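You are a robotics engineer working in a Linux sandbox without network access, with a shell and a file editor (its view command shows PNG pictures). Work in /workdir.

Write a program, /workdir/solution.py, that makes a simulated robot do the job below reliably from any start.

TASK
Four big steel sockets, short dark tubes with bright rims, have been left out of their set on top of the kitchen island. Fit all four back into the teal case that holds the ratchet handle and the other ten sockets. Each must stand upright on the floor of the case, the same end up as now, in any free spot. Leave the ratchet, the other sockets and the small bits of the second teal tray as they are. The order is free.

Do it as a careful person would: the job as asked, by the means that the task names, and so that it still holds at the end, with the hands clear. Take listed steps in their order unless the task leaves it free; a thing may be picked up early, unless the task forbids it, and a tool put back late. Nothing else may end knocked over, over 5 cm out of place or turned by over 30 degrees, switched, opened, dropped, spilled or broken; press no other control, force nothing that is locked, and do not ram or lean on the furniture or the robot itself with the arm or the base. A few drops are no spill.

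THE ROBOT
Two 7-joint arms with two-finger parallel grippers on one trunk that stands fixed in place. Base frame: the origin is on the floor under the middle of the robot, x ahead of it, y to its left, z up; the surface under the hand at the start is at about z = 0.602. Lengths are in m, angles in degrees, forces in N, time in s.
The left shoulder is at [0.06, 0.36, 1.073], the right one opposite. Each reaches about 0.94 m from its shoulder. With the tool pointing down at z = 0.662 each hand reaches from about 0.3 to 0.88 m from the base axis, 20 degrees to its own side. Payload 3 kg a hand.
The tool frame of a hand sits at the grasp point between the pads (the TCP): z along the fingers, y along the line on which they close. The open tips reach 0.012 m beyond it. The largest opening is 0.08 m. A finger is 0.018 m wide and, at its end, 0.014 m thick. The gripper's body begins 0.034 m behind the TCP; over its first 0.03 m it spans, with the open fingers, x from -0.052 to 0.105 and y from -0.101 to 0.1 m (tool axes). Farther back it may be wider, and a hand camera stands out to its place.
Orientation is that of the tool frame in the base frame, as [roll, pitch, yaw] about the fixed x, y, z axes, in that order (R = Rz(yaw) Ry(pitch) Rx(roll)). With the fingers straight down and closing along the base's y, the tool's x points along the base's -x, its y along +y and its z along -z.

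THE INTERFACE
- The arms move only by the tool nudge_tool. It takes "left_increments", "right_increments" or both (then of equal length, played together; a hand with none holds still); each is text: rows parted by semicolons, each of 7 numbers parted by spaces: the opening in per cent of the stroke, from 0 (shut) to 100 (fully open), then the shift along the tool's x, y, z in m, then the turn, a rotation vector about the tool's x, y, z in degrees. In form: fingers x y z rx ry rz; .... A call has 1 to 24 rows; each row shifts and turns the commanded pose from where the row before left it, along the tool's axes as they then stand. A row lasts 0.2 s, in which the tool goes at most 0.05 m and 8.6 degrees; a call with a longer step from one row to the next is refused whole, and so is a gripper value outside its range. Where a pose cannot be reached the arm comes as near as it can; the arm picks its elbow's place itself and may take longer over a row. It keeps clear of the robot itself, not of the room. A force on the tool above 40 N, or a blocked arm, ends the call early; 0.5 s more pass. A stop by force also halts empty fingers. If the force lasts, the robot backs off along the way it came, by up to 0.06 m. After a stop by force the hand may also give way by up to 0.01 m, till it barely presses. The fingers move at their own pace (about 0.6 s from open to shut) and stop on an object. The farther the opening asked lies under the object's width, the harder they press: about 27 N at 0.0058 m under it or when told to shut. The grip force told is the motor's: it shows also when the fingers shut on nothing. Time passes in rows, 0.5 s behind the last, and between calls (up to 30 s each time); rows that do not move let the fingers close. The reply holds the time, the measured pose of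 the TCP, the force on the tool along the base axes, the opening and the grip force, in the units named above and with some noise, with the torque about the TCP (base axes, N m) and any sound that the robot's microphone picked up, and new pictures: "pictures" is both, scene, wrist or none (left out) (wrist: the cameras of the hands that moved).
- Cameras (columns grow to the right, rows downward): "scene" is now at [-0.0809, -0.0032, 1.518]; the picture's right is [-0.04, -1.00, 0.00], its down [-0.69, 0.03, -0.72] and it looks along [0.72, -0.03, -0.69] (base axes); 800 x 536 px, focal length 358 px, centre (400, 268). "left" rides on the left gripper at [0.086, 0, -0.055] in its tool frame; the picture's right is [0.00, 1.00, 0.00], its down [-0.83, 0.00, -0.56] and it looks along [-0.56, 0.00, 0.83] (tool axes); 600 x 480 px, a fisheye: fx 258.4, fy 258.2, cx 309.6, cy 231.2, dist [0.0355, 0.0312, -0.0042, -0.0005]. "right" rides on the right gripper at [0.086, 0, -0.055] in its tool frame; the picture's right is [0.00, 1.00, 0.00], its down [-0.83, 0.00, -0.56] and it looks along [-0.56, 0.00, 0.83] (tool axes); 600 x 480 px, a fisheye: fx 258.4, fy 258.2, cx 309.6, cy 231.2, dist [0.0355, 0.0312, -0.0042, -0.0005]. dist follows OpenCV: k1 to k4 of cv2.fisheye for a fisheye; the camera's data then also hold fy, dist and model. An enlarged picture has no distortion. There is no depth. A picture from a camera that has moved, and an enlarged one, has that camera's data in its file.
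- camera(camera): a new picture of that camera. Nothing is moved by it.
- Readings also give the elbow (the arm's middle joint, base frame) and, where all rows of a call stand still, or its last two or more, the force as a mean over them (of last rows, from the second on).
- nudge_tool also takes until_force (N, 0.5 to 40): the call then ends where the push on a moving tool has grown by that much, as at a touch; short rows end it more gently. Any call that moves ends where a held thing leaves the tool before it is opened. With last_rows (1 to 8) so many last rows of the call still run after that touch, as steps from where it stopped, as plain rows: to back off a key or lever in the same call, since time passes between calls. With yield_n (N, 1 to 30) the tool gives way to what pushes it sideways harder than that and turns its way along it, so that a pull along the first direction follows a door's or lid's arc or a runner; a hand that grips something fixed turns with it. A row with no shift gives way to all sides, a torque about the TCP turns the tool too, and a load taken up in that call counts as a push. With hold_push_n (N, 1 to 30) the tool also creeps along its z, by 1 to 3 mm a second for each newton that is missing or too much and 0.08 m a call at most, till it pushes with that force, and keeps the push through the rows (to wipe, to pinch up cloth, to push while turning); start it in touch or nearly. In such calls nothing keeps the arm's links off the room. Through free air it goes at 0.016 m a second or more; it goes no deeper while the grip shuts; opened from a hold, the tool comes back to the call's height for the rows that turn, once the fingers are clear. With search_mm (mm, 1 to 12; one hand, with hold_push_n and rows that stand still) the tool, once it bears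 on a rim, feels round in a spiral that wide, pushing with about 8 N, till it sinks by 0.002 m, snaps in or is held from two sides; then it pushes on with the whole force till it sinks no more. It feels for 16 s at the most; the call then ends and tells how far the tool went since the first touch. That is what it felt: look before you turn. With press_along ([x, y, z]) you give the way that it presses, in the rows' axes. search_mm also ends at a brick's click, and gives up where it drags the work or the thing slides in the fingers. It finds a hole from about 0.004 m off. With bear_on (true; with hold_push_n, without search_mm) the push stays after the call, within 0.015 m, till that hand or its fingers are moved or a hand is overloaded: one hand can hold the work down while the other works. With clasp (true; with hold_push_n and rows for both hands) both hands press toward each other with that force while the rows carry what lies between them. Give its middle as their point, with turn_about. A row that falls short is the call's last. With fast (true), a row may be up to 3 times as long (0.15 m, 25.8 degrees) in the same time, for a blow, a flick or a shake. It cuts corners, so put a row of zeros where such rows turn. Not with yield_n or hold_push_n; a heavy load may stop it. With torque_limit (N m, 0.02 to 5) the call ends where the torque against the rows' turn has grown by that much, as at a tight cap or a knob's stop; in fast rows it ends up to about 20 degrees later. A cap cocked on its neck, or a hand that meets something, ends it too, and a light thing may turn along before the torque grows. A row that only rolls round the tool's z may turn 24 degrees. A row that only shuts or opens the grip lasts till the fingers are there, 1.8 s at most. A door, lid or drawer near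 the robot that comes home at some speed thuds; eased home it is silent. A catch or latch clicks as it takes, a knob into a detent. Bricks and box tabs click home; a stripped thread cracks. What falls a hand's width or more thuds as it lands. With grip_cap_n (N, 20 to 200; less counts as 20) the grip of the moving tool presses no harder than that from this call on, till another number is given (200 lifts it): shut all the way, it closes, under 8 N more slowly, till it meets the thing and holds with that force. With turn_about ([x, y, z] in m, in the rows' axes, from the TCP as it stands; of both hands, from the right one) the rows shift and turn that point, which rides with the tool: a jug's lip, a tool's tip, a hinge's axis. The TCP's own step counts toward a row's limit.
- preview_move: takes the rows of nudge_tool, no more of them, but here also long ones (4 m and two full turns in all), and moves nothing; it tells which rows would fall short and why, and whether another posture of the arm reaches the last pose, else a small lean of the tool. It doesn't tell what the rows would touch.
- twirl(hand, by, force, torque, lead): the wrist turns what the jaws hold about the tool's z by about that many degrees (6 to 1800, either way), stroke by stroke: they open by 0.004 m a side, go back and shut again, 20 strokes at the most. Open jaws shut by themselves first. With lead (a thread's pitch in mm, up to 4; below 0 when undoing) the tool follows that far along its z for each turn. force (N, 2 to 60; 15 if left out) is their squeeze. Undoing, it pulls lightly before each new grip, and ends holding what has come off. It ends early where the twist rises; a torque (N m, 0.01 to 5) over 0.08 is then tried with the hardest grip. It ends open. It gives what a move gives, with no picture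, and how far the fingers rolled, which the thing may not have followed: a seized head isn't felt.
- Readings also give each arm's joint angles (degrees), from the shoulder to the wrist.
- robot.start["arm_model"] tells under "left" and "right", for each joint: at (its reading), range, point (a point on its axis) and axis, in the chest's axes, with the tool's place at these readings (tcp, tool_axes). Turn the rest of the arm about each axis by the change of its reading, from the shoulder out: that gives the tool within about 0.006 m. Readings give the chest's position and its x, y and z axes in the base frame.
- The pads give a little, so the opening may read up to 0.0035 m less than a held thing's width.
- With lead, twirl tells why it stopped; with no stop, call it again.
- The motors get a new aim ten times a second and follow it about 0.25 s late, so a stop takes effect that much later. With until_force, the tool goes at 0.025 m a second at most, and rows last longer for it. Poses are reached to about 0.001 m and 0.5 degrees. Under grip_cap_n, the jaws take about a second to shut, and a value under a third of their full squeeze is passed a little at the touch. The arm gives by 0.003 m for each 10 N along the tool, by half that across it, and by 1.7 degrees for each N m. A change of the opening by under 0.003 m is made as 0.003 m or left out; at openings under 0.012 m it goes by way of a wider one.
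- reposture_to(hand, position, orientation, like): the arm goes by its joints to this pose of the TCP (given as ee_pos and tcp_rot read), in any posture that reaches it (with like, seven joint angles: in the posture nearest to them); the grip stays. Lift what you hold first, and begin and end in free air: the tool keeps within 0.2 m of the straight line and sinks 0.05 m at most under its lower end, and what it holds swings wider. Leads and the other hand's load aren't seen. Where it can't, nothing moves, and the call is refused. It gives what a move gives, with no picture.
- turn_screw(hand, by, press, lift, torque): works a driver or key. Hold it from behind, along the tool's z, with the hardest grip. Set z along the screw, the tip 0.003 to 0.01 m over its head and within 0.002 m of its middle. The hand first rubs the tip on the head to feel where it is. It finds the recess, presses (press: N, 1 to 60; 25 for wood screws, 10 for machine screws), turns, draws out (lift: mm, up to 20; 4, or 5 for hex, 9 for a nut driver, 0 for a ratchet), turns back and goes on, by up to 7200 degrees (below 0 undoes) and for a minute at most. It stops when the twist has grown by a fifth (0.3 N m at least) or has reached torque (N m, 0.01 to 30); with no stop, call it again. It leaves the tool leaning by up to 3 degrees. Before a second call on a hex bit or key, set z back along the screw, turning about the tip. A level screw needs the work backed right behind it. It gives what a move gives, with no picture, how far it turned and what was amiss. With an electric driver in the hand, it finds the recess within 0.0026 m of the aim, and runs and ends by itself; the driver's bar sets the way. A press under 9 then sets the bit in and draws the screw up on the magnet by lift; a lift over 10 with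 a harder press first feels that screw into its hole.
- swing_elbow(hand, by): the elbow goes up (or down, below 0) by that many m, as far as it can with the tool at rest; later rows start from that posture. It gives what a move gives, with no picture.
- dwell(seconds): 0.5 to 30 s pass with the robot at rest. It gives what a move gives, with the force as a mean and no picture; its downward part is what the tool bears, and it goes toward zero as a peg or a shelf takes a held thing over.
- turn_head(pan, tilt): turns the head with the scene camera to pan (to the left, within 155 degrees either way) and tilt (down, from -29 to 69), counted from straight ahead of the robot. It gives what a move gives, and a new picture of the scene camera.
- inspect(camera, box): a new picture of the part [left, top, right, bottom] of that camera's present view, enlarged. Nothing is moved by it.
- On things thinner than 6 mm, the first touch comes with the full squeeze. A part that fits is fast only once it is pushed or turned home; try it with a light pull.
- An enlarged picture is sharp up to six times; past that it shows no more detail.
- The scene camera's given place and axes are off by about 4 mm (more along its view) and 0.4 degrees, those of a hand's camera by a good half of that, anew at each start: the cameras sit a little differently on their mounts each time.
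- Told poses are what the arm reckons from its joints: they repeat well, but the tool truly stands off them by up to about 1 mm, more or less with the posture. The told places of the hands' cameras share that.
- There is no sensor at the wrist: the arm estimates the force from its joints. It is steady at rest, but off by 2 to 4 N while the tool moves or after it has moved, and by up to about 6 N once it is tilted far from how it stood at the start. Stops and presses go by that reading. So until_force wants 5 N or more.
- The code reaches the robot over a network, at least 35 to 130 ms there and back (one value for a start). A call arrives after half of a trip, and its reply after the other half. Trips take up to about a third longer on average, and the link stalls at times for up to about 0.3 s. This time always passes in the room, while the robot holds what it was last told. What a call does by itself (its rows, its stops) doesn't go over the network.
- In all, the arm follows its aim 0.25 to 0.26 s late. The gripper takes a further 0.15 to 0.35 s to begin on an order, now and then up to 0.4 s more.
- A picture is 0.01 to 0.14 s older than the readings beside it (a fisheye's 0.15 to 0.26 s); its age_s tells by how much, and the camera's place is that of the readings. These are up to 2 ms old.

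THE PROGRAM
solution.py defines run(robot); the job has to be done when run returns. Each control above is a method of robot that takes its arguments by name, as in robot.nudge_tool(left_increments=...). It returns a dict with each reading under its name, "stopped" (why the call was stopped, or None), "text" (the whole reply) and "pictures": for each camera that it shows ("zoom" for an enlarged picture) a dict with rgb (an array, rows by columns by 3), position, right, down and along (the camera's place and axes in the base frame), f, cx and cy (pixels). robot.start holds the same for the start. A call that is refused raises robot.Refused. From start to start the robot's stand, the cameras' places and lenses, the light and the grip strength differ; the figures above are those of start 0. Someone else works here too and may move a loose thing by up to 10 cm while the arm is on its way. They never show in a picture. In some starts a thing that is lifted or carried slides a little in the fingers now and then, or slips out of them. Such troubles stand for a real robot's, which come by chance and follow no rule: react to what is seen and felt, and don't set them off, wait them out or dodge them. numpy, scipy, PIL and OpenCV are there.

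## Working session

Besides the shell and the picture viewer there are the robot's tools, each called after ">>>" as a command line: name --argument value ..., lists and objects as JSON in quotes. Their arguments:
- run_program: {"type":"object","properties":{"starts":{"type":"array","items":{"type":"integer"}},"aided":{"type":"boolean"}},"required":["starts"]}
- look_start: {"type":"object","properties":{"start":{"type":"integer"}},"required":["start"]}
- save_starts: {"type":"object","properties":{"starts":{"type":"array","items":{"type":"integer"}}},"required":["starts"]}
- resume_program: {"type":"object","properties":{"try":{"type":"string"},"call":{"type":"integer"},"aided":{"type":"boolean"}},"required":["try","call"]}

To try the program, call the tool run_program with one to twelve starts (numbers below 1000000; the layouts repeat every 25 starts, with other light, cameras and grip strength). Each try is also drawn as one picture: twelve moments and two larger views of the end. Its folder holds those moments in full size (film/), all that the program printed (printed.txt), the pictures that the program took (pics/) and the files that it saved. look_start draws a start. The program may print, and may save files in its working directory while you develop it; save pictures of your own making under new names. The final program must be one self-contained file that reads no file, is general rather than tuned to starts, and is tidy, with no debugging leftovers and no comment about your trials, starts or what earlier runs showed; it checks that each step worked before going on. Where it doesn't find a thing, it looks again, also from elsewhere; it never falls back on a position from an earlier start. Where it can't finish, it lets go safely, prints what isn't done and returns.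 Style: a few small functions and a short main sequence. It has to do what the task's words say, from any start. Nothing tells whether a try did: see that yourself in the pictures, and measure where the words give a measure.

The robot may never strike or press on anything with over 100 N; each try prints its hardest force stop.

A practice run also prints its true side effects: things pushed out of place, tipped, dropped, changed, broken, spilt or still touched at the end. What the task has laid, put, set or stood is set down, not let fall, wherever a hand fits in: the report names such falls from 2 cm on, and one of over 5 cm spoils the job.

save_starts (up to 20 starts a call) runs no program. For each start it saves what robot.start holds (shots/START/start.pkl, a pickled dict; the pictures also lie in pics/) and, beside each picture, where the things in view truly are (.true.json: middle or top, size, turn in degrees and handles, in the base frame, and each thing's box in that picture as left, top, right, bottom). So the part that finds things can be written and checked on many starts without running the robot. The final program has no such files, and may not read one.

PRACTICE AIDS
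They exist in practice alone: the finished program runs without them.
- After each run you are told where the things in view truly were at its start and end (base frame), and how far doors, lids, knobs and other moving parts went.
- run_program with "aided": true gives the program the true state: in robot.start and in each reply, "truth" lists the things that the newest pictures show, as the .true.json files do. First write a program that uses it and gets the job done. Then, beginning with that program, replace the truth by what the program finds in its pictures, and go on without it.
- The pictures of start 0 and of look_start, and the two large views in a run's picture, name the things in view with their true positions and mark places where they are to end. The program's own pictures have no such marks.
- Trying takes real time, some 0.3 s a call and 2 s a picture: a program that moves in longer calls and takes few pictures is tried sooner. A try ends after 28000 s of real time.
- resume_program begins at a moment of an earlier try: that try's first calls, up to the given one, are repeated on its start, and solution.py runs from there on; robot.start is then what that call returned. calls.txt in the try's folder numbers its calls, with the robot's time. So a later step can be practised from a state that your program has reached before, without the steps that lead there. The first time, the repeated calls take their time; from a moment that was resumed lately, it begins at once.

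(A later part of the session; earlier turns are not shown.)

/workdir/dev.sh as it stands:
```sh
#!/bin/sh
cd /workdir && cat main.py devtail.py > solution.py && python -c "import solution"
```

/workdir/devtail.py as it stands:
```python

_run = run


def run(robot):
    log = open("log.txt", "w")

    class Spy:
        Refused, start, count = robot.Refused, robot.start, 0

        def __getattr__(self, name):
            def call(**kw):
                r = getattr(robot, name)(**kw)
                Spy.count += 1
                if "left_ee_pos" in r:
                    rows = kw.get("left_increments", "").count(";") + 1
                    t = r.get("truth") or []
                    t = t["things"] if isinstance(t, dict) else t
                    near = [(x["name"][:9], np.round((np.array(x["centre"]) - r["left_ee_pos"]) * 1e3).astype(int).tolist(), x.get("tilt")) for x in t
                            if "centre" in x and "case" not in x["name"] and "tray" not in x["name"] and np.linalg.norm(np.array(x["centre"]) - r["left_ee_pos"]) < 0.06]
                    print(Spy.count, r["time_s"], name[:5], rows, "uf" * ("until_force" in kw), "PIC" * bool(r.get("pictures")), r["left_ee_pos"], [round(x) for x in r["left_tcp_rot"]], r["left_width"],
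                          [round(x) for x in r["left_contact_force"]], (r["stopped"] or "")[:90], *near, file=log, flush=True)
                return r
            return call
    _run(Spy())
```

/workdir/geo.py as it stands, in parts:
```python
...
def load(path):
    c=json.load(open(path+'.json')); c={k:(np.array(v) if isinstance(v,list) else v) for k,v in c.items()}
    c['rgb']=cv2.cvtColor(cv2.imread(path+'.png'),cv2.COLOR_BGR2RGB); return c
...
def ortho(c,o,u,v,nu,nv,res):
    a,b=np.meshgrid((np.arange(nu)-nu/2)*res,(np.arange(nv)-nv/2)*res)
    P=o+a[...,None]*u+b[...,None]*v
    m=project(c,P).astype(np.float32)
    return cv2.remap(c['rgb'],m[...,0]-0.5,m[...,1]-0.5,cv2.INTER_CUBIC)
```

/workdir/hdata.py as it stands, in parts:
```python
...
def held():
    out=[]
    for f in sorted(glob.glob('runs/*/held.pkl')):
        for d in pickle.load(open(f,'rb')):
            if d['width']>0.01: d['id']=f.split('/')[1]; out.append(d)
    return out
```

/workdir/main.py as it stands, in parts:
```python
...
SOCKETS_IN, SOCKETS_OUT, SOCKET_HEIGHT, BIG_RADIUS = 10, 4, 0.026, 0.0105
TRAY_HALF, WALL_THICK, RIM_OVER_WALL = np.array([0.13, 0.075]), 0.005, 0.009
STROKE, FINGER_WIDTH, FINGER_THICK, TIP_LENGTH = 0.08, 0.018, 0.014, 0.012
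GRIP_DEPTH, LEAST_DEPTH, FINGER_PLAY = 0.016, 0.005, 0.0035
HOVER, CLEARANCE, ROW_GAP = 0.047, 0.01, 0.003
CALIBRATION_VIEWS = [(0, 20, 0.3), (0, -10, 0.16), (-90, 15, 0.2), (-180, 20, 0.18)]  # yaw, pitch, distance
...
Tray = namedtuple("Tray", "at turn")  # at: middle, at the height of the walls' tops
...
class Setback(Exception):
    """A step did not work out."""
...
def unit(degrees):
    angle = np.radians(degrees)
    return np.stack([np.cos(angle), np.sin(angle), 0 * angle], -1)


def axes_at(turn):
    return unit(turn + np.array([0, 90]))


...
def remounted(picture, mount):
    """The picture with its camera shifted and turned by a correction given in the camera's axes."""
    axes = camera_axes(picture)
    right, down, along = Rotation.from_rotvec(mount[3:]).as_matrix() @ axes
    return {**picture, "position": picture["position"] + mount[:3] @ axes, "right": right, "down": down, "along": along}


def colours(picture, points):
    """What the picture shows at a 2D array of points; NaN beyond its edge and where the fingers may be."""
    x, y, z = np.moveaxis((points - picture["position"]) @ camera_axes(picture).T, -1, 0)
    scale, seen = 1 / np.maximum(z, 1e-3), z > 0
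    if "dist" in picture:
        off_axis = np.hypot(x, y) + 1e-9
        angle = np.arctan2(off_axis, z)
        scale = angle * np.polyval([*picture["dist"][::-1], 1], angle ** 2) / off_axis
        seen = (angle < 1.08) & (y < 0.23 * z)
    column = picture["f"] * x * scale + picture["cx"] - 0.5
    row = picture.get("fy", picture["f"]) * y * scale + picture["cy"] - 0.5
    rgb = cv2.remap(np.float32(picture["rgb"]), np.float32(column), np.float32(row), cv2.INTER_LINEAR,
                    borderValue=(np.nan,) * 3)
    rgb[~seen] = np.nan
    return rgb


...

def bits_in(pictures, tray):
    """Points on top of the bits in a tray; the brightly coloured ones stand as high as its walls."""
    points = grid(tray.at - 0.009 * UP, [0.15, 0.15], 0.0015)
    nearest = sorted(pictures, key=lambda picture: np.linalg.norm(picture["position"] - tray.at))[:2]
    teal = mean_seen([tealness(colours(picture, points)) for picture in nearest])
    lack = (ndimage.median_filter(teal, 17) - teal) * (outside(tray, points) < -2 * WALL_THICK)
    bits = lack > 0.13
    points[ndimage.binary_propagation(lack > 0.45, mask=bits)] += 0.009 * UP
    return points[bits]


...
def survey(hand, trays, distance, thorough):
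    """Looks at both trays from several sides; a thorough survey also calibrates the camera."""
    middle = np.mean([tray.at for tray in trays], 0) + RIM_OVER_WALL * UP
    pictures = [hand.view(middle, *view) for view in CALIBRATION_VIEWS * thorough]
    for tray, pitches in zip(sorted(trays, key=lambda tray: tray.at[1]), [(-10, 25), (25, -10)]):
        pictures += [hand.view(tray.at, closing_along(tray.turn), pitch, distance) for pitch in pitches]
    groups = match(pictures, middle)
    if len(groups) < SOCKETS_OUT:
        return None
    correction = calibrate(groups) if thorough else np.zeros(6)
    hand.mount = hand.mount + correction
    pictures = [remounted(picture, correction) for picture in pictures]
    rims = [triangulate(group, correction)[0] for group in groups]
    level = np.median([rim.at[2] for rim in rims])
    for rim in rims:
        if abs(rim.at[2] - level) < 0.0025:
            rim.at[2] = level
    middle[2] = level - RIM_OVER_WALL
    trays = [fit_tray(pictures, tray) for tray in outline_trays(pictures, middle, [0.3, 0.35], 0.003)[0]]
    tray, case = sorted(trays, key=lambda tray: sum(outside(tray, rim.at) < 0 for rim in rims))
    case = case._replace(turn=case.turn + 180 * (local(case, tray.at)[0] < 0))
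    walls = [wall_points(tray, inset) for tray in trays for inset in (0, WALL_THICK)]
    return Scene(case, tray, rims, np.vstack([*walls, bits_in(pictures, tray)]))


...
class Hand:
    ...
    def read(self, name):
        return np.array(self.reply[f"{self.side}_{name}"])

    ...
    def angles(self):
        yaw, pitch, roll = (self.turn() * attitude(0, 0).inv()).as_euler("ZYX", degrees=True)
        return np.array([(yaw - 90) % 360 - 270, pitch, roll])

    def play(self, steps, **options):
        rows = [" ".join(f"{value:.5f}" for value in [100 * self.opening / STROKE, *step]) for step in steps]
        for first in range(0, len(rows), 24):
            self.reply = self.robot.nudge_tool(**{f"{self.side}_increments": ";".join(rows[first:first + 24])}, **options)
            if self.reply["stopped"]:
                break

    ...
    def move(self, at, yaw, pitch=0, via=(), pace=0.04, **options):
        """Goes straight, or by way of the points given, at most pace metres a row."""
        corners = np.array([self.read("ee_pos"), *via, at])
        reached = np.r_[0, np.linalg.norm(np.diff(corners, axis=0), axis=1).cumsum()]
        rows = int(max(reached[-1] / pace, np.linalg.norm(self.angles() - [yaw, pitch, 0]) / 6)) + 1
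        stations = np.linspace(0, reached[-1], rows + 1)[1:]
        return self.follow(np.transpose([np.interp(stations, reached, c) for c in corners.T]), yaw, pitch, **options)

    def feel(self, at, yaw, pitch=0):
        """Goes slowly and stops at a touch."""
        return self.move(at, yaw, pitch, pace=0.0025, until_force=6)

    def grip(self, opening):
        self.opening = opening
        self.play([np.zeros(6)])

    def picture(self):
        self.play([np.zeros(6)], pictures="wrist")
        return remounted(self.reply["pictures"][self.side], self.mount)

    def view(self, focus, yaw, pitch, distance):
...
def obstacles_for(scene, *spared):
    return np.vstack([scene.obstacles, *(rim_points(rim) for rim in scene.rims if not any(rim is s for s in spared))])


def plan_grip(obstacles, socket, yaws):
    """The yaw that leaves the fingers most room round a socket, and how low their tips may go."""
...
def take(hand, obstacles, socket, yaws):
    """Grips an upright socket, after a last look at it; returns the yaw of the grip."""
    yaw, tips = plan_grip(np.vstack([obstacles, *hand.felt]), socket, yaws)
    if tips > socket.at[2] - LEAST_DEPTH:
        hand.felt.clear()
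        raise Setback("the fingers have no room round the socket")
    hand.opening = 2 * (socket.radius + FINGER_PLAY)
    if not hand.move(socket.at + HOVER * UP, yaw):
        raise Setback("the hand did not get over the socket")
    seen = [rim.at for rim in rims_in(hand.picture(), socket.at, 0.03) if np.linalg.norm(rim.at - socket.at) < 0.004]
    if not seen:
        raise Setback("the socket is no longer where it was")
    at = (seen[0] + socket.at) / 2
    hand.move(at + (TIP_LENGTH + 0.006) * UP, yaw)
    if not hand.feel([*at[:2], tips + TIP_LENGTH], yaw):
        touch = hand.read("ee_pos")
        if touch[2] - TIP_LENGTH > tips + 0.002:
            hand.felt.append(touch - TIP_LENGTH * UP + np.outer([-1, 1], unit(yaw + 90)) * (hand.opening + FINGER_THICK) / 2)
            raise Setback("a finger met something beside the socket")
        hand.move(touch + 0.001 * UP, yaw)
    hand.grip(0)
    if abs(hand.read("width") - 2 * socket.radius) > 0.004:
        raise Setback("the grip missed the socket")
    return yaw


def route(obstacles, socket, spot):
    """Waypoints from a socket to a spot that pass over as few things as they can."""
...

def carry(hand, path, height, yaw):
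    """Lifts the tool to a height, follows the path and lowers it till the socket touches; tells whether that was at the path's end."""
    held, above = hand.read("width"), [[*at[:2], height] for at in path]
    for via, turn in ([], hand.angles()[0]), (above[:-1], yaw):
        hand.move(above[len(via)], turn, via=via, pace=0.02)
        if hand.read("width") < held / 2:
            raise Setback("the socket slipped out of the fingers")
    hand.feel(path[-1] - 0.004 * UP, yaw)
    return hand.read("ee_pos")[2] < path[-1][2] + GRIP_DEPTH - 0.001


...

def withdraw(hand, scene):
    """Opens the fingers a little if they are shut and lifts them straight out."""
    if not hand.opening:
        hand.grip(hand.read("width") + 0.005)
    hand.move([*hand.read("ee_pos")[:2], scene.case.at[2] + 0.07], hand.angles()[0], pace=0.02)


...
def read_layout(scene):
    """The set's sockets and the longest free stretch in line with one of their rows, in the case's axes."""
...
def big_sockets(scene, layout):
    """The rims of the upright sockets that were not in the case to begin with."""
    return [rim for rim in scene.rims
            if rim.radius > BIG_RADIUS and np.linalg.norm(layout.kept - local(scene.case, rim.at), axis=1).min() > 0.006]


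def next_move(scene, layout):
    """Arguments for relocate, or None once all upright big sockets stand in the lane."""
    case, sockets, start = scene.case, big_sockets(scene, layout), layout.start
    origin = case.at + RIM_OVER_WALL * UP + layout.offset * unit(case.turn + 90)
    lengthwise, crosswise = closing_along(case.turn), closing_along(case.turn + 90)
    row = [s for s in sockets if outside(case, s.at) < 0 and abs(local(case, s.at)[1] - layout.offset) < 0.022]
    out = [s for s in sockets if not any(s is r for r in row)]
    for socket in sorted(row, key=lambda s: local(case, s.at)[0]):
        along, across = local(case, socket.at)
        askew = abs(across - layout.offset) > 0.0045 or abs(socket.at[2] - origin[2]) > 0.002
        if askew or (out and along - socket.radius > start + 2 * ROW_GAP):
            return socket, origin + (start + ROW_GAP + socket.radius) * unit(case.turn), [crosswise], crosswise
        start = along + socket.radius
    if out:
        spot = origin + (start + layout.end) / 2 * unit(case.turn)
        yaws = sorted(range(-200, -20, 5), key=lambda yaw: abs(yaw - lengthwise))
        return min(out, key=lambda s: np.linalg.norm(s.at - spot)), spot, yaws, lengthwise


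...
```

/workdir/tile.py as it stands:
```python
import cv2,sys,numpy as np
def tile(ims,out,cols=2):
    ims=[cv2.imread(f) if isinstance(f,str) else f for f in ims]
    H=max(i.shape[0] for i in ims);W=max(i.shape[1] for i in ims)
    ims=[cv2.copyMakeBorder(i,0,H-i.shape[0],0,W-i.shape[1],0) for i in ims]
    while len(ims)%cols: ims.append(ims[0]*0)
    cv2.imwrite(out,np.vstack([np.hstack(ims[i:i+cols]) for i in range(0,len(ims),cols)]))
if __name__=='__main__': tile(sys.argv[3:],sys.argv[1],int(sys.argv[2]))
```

View /workdir/a.png

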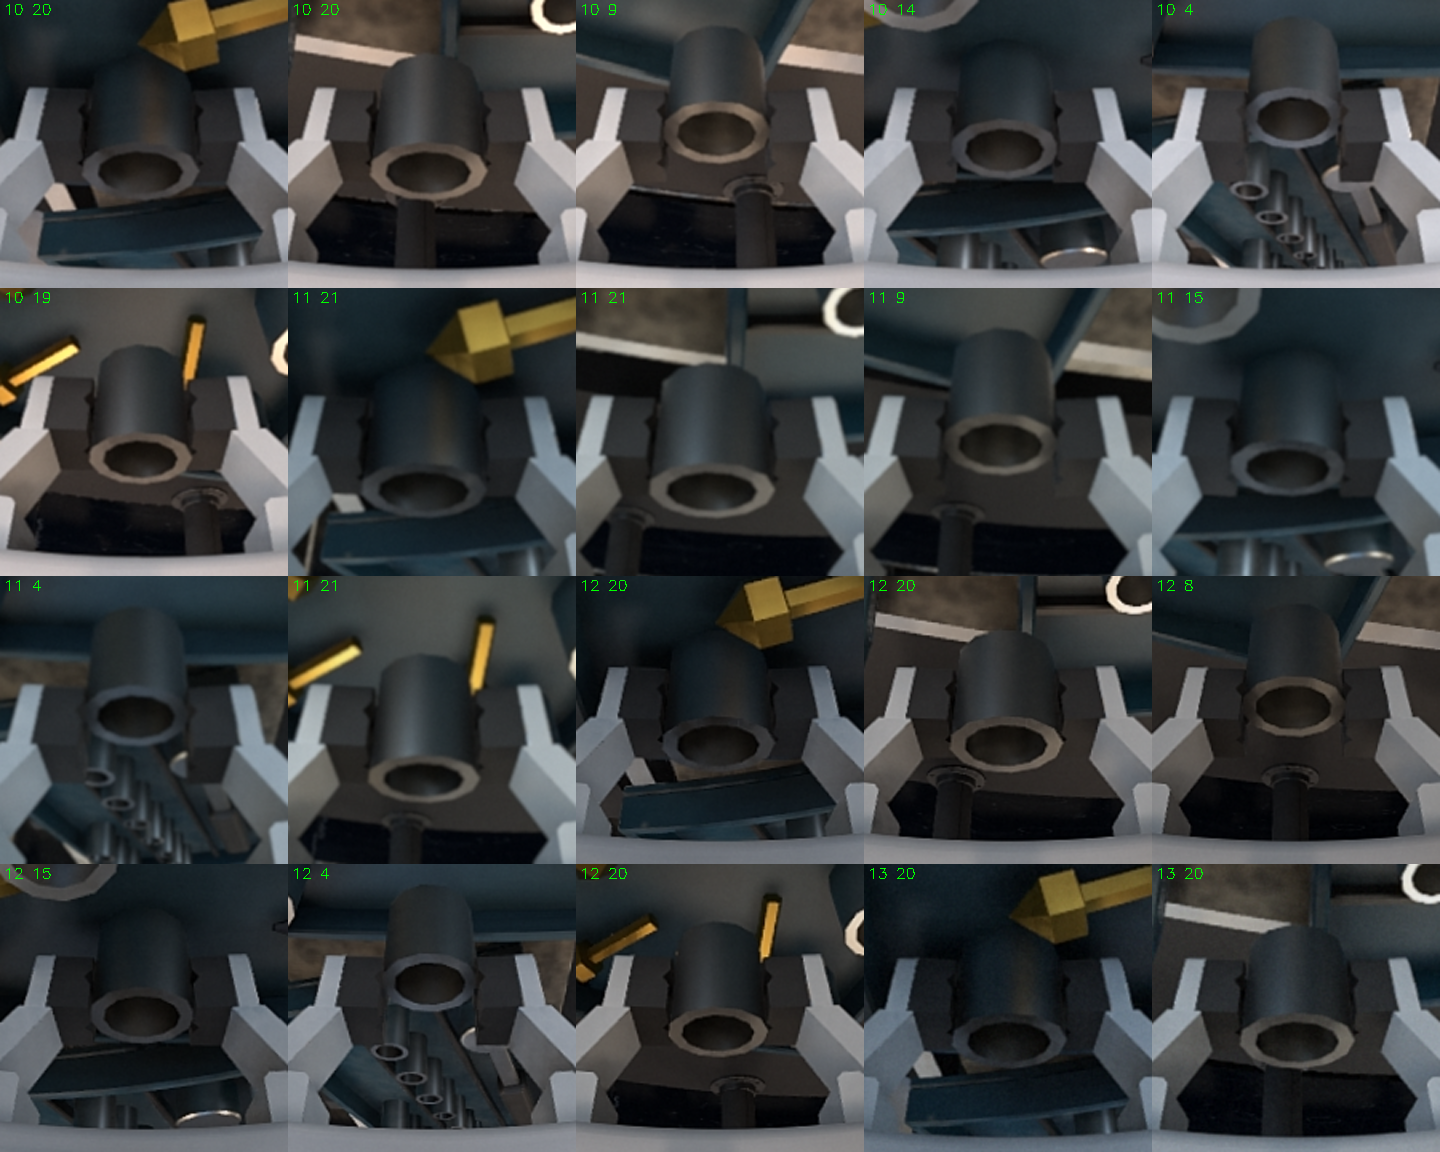

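```bash
cd /workdir && python - <<'EOF'
s=open('main.py').read()
s=s.replace('''def colours(picture, points):
    """What the picture shows at a 2D array of points; NaN beyond its edge and where the fingers may be."""''','''def colours(picture, points, lowest=0.23):
    """What the picture shows at a 2D array of points; NaN beyond its edge and low down, where the fingers may be."""''')
s=s.replace("(y < 0.23 * z)","(y < lowest * z)")
open('main.py','w').write(s)
EOF
cat > t11.py <<'EOF'
import main as S,hdata,numpy as np,itertools
UP=S.UP
def measure(picture,tcp,radius):
    heights=tcp+np.arange(-0.013,0.015,0.0005)[:,None,None]*UP
    inner,rim,outer=(np.log(S.colours(picture,heights+radius*share*S.unit(np.arange(0,360,10)),1)[...,0]+8) for share in (0.6,0.86,1.12))
    score=np.tanh((rim-inner)/0.3).mean(1)+np.tanh((rim-outer)/0.3).mean(1)
    k=score.argmax()
    far=abs(np.arange(len(score))-k)>7
    return heights[k,0,2],score[k],score[far].max()
for key,g in itertools.groupby(hdata.held(),lambda d:d['id']):
    o=[]
    for d in g:
        z,a,b=measure(d['pic'],d['tcp'],d['truth']['size'][0]/2)
        o.append('%+.1f(%.1f/%.1f)'%((z-d['truth']['centre'][2]-.013)*1e3,a,b))
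    print(key,*o)
EOF
python t11.py
```

```text
015_start10 -2.5(1.6/0.2) -2.2(1.6/0.3) -3.0(1.9/0.2) -3.1(1.9/0.2) -3.0(1.9/0.2) -3.0(1.9/0.1) -3.0(1.5/0.3) -2.8(1.6/0.1) -2.9(1.9/0.2) -3.3(1.9/0.3) -3.9(1.8/0.6) -3.0(1.9/0.2) -2.5(1.9/0.2) -2.5(1.8/0.5) -2.5(1.9/0.3) -3.4(1.7/0.4) -2.5(1.6/0.6) -3.0(1.6/0.3) -2.0(1.9/0.1) -2.3(1.7/0.2) -2.1(1.9/0.3) -3.2(1.8/0.2) -3.6(1.7/0.7) -3.5(1.8/0.3)
015_start11 +4.8(1.1/0.0) +5.0(0.9/0.2) +4.8(1.4/0.2) +5.5(1.6/0.1) +4.7(1.5/0.1) +5.6(1.2/0.2) +4.2(1.0/0.3) +4.0(1.0/-0.1) +4.1(1.3/0.3) +4.3(1.4/0.3) +3.5(1.5/0.3) +4.3(1.5/0.3) +4.8(1.1/0.1) +5.0(0.6/0.3) +4.1(0.9/0.1) +4.3(0.7/0.3) +4.2(0.5/0.4) +4.3(1.0/0.3) +4.4(0.7/-0.0) +4.6(0.5/-0.0) +4.8(1.3/0.1) +3.9(0.9/0.2) +3.3(0.7/0.4) +3.9(1.1/0.4)
015_start12 -2.2(1.5/0.1) -3.2(1.6/0.1) -2.9(1.9/0.2) -3.1(1.9/0.3) -3.2(1.9/0.3) -2.6(1.9/0.1) -3.3(1.5/0.3) -3.5(1.6/0.1) -3.4(1.8/0.3) -3.4(1.7/0.2) -3.4(1.8/0.4) -3.3(1.8/0.4) -3.3(1.8/0.3) -3.5(1.7/0.4) -2.9(1.9/0.3) -3.0(1.7/0.4) -2.4(1.6/0.6) -3.0(1.7/0.4) -3.3(1.8/0.2) -3.6(1.6/0.2) -2.9(1.9/0.3) -1.9(1.8/0.2) -2.3(1.6/0.7) -1.5(1.8/0.2)
015_start13 -1.1(1.6/0.0) -1.6(1.6/0.1) -0.9(1.9/0.2) -1.1(1.9/0.1) -1.0(1.9/0.1) -1.3(1.9/0.0) -1.5(1.3/0.1) -1.2(1.5/0.1) -0.8(1.9/0.3) -1.1(1.8/0.2) -1.1(1.8/0.2) -0.8(1.8/0.2) -1.5(1.8/0.2) -1.5(1.8/0.3) -1.8(1.9/0.5) -2.1(1.7/0.3) -1.2(1.6/0.3) -1.3(1.8/0.3) -1.2(1.9/0.1)
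```

```bash
cd /workdir && cp main.py main_v1.py && python - <<'EOF'
s=open('main.py').read()
def rep(a,b):
    global s
    assert s.count(a)==1,a
    s=s.replace(a,b)
rep("GRIP_DEPTH, LEAST_DEPTH, FINGER_PLAY = 0.016,","GRIP_DEPTH, LEAST_DEPTH, FINGER_PLAY = 0.019,")
rep("HOVER, CLEARANCE, ROW_GAP = 0.047, 0.01, 0.003","HOVER, CLEARANCE, ROW_GAP = 0.047, 0.006, 0.003")
rep('''    def feel(self, at, yaw, pitch=0):
        """Goes slowly and stops at a touch."""
        return self.move(at, yaw, pitch, pace=0.0025, until_force=6)

    def grip(self, opening):
        self.opening = opening
        self.play([np.zeros(6)])

    def picture(self):
        self.play([np.zeros(6)], pictures="wrist")
        return remounted(self.reply["pictures"][self.side], self.mount)
''','''    def feel(self, at, yaw, pitch=0, slack=0.002):
        """Goes down slowly to a touch; tells whether it came within slack of the place. An early touch is felt for twice."""
        for _ in range(2):
            self.move(at, yaw, pitch, pace=0.0025, until_force=6)
            if self.read("ee_pos")[2] < at[2] + slack:
                return True
        return False

    def grip(self, opening):
        self.opening = opening
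        self.play([np.zeros(6)])

    def picture(self, settled=True):
        if settled:
            self.play([np.zeros(6)])
        return remounted(self.robot.camera(camera=self.side)["pictures"][self.side], self.mount)
''')
rep('''        touch = hand.read("ee_pos")
        if touch[2] - TIP_LENGTH > tips + 0.002:
            hand.felt.append(touch - TIP_LENGTH * UP + np.outer([-1, 1], unit(yaw + 90)) * (hand.opening + FINGER_THICK) / 2)
            raise Setback("a finger met something beside the socket")
        hand.move(touch + 0.001 * UP, yaw)
''','''        sides = np.outer([-1, 1], unit(yaw + 90)) * (hand.opening + FINGER_THICK) / 2
        hand.felt.append(hand.read("ee_pos") - TIP_LENGTH * UP + sides)
        raise Setback("a finger met something beside the socket")
    if hand.reply["stopped"]:
        hand.move(hand.read("ee_pos") + 0.001 * UP, yaw)
''')
a=s.index("def carry("); b=s.index("def withdraw(")
s=s[:a]+'''def held_rim(hand, radius):
    """How far over the TCP the held socket's rim is: where a ring stands out best from both its sides."""
    if hand.read("width") < radius:
        raise Setback("the socket slipped out of the fingers")
    picture, heights = hand.picture(settled=False), np.arange(-0.014, 0.015, 0.0005)
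    middles, spokes = hand.read("ee_pos") + heights[:, None, None] * UP, radius * unit(np.arange(0, 360, 10))
    hole, rim, beyond = (np.log(colours(picture, middles + share * spokes, 1)[..., 0] + 8) for share in (0.6, 0.86, 1.12))
    return heights[(np.tanh(3 * (rim - hole)) + np.tanh(3 * (rim - beyond))).mean(1).argmax()]


def carry(hand, radius, grip, path, height, yaw):
    """Takes the rim along a path at a height and lowers it; tells whether the socket then stands at the path's end.

    grip is the TCP's place from the rim, as they would be where the picture shows the rim level with the TCP.
    """
    steps = [(path[0], hand.angles()[0]), *((at, yaw) for at in [*path[:-1:2], path[-1]])]
    for at, turn in steps:
        level = height + grip[2] - held_rim(hand, radius)
        hand.move([*(at + grip)[:2], level], turn, via=[[*hand.read("ee_pos")[:2], level]], pace=0.011)
    hand.feel(path[-1] + grip - (held_rim(hand, radius) + 0.003) * UP, yaw, slack=0.0045)
    return hand.read("ee_pos")[2] - grip[2] + held_rim(hand, radius) < path[-1][2] + 0.003


def relocate(hand, scene, socket, spot, yaws, yaw, lift):
    """Stands a socket with its rim at spot; where something is in the way there, it is put back."""
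    obstacles = obstacles_for(scene, socket)
    first_yaw = take(hand, obstacles, socket, yaws)
    path, grip = route(obstacles, socket, spot), hand.read("ee_pos") - socket.at + held_rim(hand, socket.radius) * UP
    under = KDTree(path[:, :2]).query(obstacles[:, :2])[0] < socket.radius + 0.001
    height = max(obstacles[under, 2].max(initial=0) + CLEARANCE + SOCKET_HEIGHT, spot[2] + lift, socket.at[2] + 0.003)
    if not carry(hand, socket.radius, grip, path, height, yaw):
        carry(hand, socket.radius, grip, path[::-1], height, first_yaw)
    hand.grip(2 * socket.radius + 0.004)


'''+s[b:]
rep("[crosswise], crosswise\n","[crosswise], crosswise, 0.003\n")
rep("spot, yaws, lengthwise\n","spot, yaws, lengthwise, SOCKET_HEIGHT - RIM_OVER_WALL + CLEARANCE\n")
open('main.py','w').write(s)

t=open('devtail.py').read()
t=t.replace('''_run = run
''','''_run, _held = run, held_rim


def held_rim(hand, radius):
    h = _held(hand, radius)
    print("   held %.1f" % (h * 1e3), file=LOG[0], flush=True)
    return h


LOG = []
''').replace('''    log = open("log.txt", "w")
''','''    log = open("log.txt", "w")
    LOG.append(log)
''').replace('if "left_ee_pos" in r:','if "left_ee_pos" in r and name != "camera":')
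open('devtail.py','w').write(t)
EOF
./dev.sh
```

```text
(no output)
```

>>> run_program --starts '[200,203]'

```text
start 200: the program ran to its end; ended at 341 s after 315 calls; force stops 0; side effects: none; picture: runs/016_start200/film.png
truly, at the start (base frame, m): nineteen mm socket middle [0.35, 0.1, 0.935], turned 90.0 degrees; inside of the socket set case top [0.4, -0.097, 0.922], turned 102.0 degrees; eighteen mm socket middle [0.41, 0.1, 0.935], turned 90.0 degrees; seventeen mm socket middle [0.47, 0.17, 0.935], turned 90.0 degrees; sixteen mm socket middle [0.4, 0.15, 0.935], turned 90.0 degrees; white trim strip middle [0.655, -0.184, 0.922], turned 90.0 degrees; white packing foam block middle [0.42, 0.378, 0.942]; star driver bit middle [0.521, 0.185, 0.926], turned 174.0 degrees; ratchet handle middle [0.446, -0.082, 0.931], turned 102.0 degrees; six mm socket middle [0.421, -0.195, 0.935], turned 102.0 degrees; seven mm socket middle [0.414, -0.163, 0.935], turned 102.0 degrees; countersink middle [0.418, 0.186, 0.93], turned 156.0 degrees; eight mm socket middle [0.407, -0.13, 0.935], turned 102.0 degrees; nine mm socket middle [0.4, -0.098, 0.935], turned 102.0 degrees; star driver bit middle [0.53, 0.121, 0.926], turned -134.0 degrees; socket set case middle [0.4, -0.097, 0.928], turned 102.0 degrees
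truly, at the end (base frame, m): nineteen mm socket middle [0.354, -0.114, 0.935], turned 18.0 degrees; inside of the socket set case top [0.4, -0.097, 0.922], turned 102.0 degrees; eighteen mm socket middle [0.349, -0.087, 0.935], turned 23.0 degrees; seventeen mm socket middle [0.333, -0.016, 0.935], turned -13.0 degrees; sixteen mm socket middle [0.343, -0.06, 0.935], turned 18.0 degrees; star driver bit middle [0.451, 0.133, 0.926], turned 159.0 degrees; bit tray middle [0.445, 0.138, 0.927], turned 174.0 degrees; countersink middle [0.418, 0.186, 0.93], turned 156.0 degrees; cross driver bit middle [0.472, 0.1, 0.926], turned 172.0 degrees; countersink middle [0.375, 0.128, 0.93], turned -173.0 degrees; star driver bit middle [0.53, 0.121, 0.926], turned -134.0 degrees; countersink middle [0.362, 0.186, 0.93], turned 134.0 degrees; star driver bit middle [0.521, 0.185, 0.926], turned 174.0 degrees; twelve mm socket middle [0.38, -0.001, 0.935], turned 102.0 degrees; eleven mm socket middle [0.387, -0.034, 0.935], turned 102.0 degrees; ten mm socket middle [0.393, -0.066, 0.935], turned 102.0 degrees

start 203: the program ran to its end; ended at 331 s after 315 calls; force stops 0; side effects: none; picture: runs/016_start203/film.png
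truly, at the start (base frame, m): nineteen mm socket middle [0.35, 0.1, 0.935], turned 90.0 degrees; inside of the socket set case top [0.4, -0.097, 0.922], turned 102.0 degrees; eighteen mm socket middle [0.41, 0.1, 0.935], turned 90.0 degrees; seventeen mm socket middle [0.47, 0.17, 0.935], turned 90.0 degrees; sixteen mm socket middle [0.4, 0.15, 0.935], turned 90.0 degrees; white packing foam block middle [0.42, 0.378, 0.942]; star driver bit middle [0.521, 0.184, 0.926], turned 174.0 degrees; countersink middle [0.418, 0.186, 0.93], turned 156.0 degrees; eight mm socket middle [0.407, -0.131, 0.935], turned 102.0 degrees; seven mm socket middle [0.414, -0.163, 0.935], turned 102.0 degrees; ratchet handle middle [0.446, -0.082, 0.931], turned 102.0 degrees; nine mm socket middle [0.4, -0.098, 0.935], turned 102.0 degrees; six mm socket middle [0.421, -0.195, 0.935], turned 102.0 degrees; ten mm socket middle [0.393, -0.066, 0.935], turned 102.0 degrees; fifteen mm socket middle [0.359, -0.141, 0.935], turned 102.0 degrees; fourteen mm socket middle [0.366, -0.173, 0.935], turned 102.0 degrees
truly, at the end (base frame, m): nineteen mm socket middle [0.354, -0.114, 0.935], turned 31.0 degrees; inside of the socket set case top [0.4, -0.097, 0.922], turned 102.0 degrees; eighteen mm socket middle [0.348, -0.086, 0.935], turned 25.0 degrees; seventeen mm socket middle [0.334, -0.015, 0.935], turned -13.0 degrees; sixteen mm socket middle [0.342, -0.059, 0.935], turned -1.0 degrees; star driver bit middle [0.451, 0.133, 0.926], turned 159.0 degrees; bit tray middle [0.445, 0.138, 0.927], turned 174.0 degrees; countersink middle [0.418, 0.186, 0.93], turned 156.0 degrees; cross driver bit middle [0.472, 0.1, 0.926], turned 172.0 degrees; countersink middle [0.375,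 0.128, 0.93], turned -173.0 degrees; star driver bit middle [0.53, 0.121, 0.926], turned -134.0 degrees; countersink middle [0.362, 0.186, 0.93], turned 134.0 degrees; star driver bit middle [0.521, 0.184, 0.926], turned 174.0 degrees; twelve mm socket middle [0.38, -0.001, 0.935], turned 102.0 degrees; eleven mm socket middle [0.386, -0.034, 0.935], turned 102.0 degrees; ten mm socket middle [0.393, -0.066, 0.935], turned 102.0 degrees
```

```bash
cd /workdir && cat > summ.py <<'EOF'
import re,glob,sys,ast
for d in sorted(glob.glob('runs/'+sys.argv[1]+'*')):
    print('==',d[5:],open(d+'/printed.txt').read().strip().replace('\n',' | '))
    seq,out=[],[]
    for l in list(open(d+'/log.txt'))+['0 0 x PICVIEW']:
        if l.startswith('   held'): seq.append(float(l.split()[1]))
        elif seq and (l.startswith('0 0') or float(re.search(r'\[(.*?)\]',l)[1].split(',')[2])>1.0):
            v=[seq[0]]
            for x in seq[1:]:
                if abs(x-v[-1])>1.1: v.append(x)
            out.append('>'.join('%g'%x for x in v)+'(%d)'%len(seq)); seq=[]
    print('  ',*out)
    print('  ',open(d+'/plan.txt').read().splitlines()[-1])
EOF
python summ.py 016; sed -n 28,62p runs/016_start200/log.txt | cut -c1-110
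```

```text
== 016_start200 
   4(13) -3.5(8) 4(13) -4.5(8) 3.5(15) -4(7) 4(17)
   340 14 [115, 48, 48, 0] [121, 93, 49, 0] [126, 20, 48, 0] [130, -8, 48, 0]
== 016_start203 
   4.5(13) -4(8) 7(13) -4.5(8) 7.5(15) -4(7) 6(17)
   331 14 [117, 48, 49, 0] [125, 93, 48, 0] [128, 21, 48, 0] [132, -7, 49, 0]
   held 3.5
38 64.7 nudge 13   [0.3488, 0.1002, 0.9666] [180, 0, 12] 0.025 [1, 0, 0] 
   held 4.0
40 65.8 nudge 2   [0.348, 0.0805, 0.967] [-180, 0, 12] 0.025 [1, 0, -1] 
   held 4.5
42 66.8 nudge 2   [0.3461, 0.0616, 0.9665] [180, 0, 12] 0.025 [1, 2, -1] 
   held 4.0
44 67.9 nudge 2   [0.3463, 0.0414, 0.9675] [-180, 0, 12] 0.025 [0, 0, -1] 
   held 3.5
46 69.0 nudge 2   [0.3437, 0.022, 0.9669] [180, 0, 12] 0.025 [1, 0, -2] 
   held 4.0
48 70.0 nudge 2   [0.3438, 0.0021, 0.9674] [180, 0, 12] 0.025 [1, 2, -1] 
   held 4.5
50 71.1 nudge 2   [0.3428, -0.0166, 0.9674] [-180, 0, 12] 0.025 [1, 0, -2] 
   held 3.5
52 72.1 nudge 2   [0.3404, -0.0365, 0.9669] [180, 0, 12] 0.025 [2, 1, 0] 
   held 3.5
54 73.2 nudge 2   [0.3408, -0.0572, 0.9676] [180, 0, 12] 0.025 [2, 0, 0] 
   held 3.5
56 76.0 nudge 11 uf  [0.3408, -0.0561, 0.9441] [180, 0, 12] 0.025 [0, 1, 5] 
   held 4.0
58 77.7 nudge 1   [0.3408, -0.0562, 0.9441] [180, 0, 12] 0.0298 [0, 0, 1] 
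59 79.3 nudge 4   [0.3409, -0.0558, 1.0071] [-180, 0, 12] 0.0298 [0, 0, 0] 
60 80.4 nudge 3   [0.3994, -0.0966, 1.0913] [-180, 10, 12] 0.0298 [0, 2, -2] 
61 81.2 nudge 1   [0.3993, -0.0968, 1.0912] [-180, 10, 12] 0.0298 [0, 2, -2] 
63 83.1 nudge 6   [0.3147, -0.1143, 1.0639] [180, -25, 12] 0.0298 [2, 0, 0] 
64 83.8 nudge 1   [0.3143, -0.1144, 1.0641] [180, -25, 12] 0.0298 [2, 0, 0] 
66 86.9 nudge 12   [0.4347, 0.05, 1.0638] [-180, -25, 84] 0.0298 [1, -1, 0] 
67 87.6 nudge 1   [0.4347, 0.0502, 1.0636] [180, -25, 84] 0.0298 [1, 0, 0] 
69 89.6 nudge 6   [0.4439, 0.1379, 1.0923] [-180, 10, 84] 0.0298 [0, 1, -1] 
70 90.4 nudge 1   [0.444, 0.1374, 1.0921] [-180, 10, 84] 0.0298 [0, 1, 0] 
72 100.2 nudge 6   [0.3416, -0.0561, 0.9942] [-180, 0, 102] 0.033 [0, 0, -1] 
73 101.7 nudge 1   [0.3415, -0.0561, 0.9942] [-180, 0, 102] 0.033 [1, 0, -1] 
75 102.6 nudge 1   [0.3407, -0.0562, 0.9662] [-180, 0, 102] 0.033 [0, -1, -1] 
76 104.4 nudge 6 uf  [0.3407, -0.0565, 0.9511] [-180, 0, 102] 0.033 [1, 1, 0] 
```

```bash
cd /workdir && cat > t9.py <<'EOF'
import main as S,geo,glob,cv2,numpy as np,sys,json
from tile import tile
class H:
    def __init__(s,run): s.f=sorted(glob.glob(f'runs/{run}/pics/*_left.png'))[1:];s.mount=np.zeros(6)
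    def view(s,*a): return S.remounted(geo.load(s.f.pop(0)[:-4]),s.mount)
def offset(run):
    n=int(run.split('start')[1])%25
    return np.array([.1,-.05,0] if n==11 else [[0,0,0],[-.05,.05,0],[-.05,0,0]][n%3])
def first_scene(run):
    off=offset(run);h=H(run);p=geo.load(h.f[7][:-4])
    sc=S.survey(h,[S.Tray(np.array([.4,-.097,.94])+off,102),S.Tray(np.array([.445,.138,.94])+off,174)],0.15,True)
    return sc,h,S.remounted(p,h.mount),off
if __name__=='__main__':
  ims=[]
  for run in sys.argv[1:]:
    sc,h,p,off=first_scene(run)
    lay=S.read_layout(sc);o=np.array([.43,.125,.93])+off;res=0.0005
    im=geo.ortho(p,o,np.array([0,-1.,0]),np.array([-1.,0,0]),400,520,res)[...,::-1].copy()
    px=lambda P:np.int32(np.c_[200-(P[:,1]-o[1])/res,260-(P[:,0]-o[0])/res])
    for q,z in zip(px(sc.obstacles),sc.obstacles[:,2]): cv2.circle(im,q,1,(0,0,255) if z>.935 else (255,0,0))
    out=[]
    for s in sorted(S.big_sockets(sc,lay),key=lambda s:-s.radius):
        yaw,tips=S.plan_grip(S.obstacles_for(sc,s),s,sorted(range(-200,-20,5),key=lambda y:abs(y+168)))
        out.append((yaw,round((s.at[2]-tips)*1e3,1)))
        cv2.polylines(im,[px(s.at+np.array([[1,1],[-1,1],[-1,-1],[1,-1]])*[.009,s.radius+.0175]@S.axes_at(yaw))],True,(0,255,0),1)
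    print(run,*out);ims.append(im)
  tile(ims,'a.png',4)
EOF
python t9.py 016_start200 016_start203 012_start211 012_start207
```

```text
016_start200 (-95, np.float64(16.5)) (-105, np.float64(16.5)) (-60, np.float64(16.5)) (-95, np.float64(16.5))
016_start203 (-115, np.float64(16.5)) (-105, np.float64(16.5)) (-60, np.float64(16.5)) (-95, np.float64(19.0))
012_start211 (-100, np.float64(19.0)) (-100, np.float64(16.5)) (-65, np.float64(16.5)) (-95, np.float64(16.5))
012_start207 (-100, np.float64(16.5)) (-105, np.float64(16.5)) (-65, np.float64(16.5)) (-90, np.float64(16.5))
```

View /workdir/a.png

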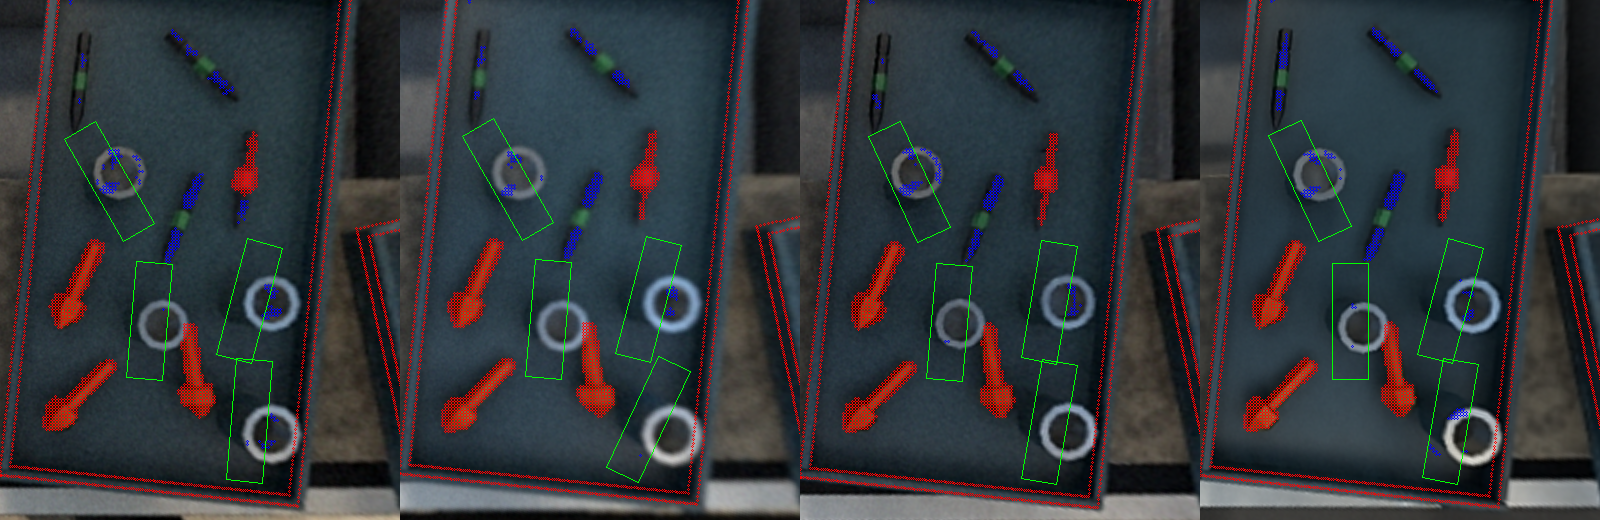

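```bash
cd /workdir && python - <<'EOF'
s=open('main.py').read()
def rep(a,b):
    global s
    assert s.count(a)==1,a
    s=s.replace(a,b)
rep("def bits_in(pictures, tray):","def bits_in(pictures, tray, rims):")
rep('''    bits = lack > 0.13
    points[ndimage.binary_propagation(lack > 0.45, mask=bits)] += 0.009 * UP
    return points[bits]
''','''    tall = ndimage.binary_propagation(lack > 0.45, mask=lack > 0.13)
    unhidden = np.all([np.linalg.norm((points - rim.at)[..., :2], axis=-1) > rim.radius + 0.01 for rim in rims], 0)
    return np.vstack([points[tall] + 0.009 * UP, points[(lack > 0.13) & unhidden]])
''')
rep("bits_in(pictures, tray)]","bits_in(pictures, tray, rims)]")
open('main.py','w').write(s)
EOF
python t9.py 016_start200 016_start203 012_start211 012_start207 | sed 's/np.float64//g'; ./dev.sh
```

```text
016_start200 (-95, (19.0)) (-100, (19.0)) (-60, (19.0)) (-95, (19.0))
016_start203 (-115, (19.0)) (-105, (19.0)) (-60, (19.0)) (-95, (19.0))
012_start211 (-100, (19.0)) (-100, (19.0)) (-65, (19.0)) (-95, (19.0))
012_start207 (-100, (19.0)) (-105, (19.0)) (-65, (19.0)) (-90, (19.0))
```

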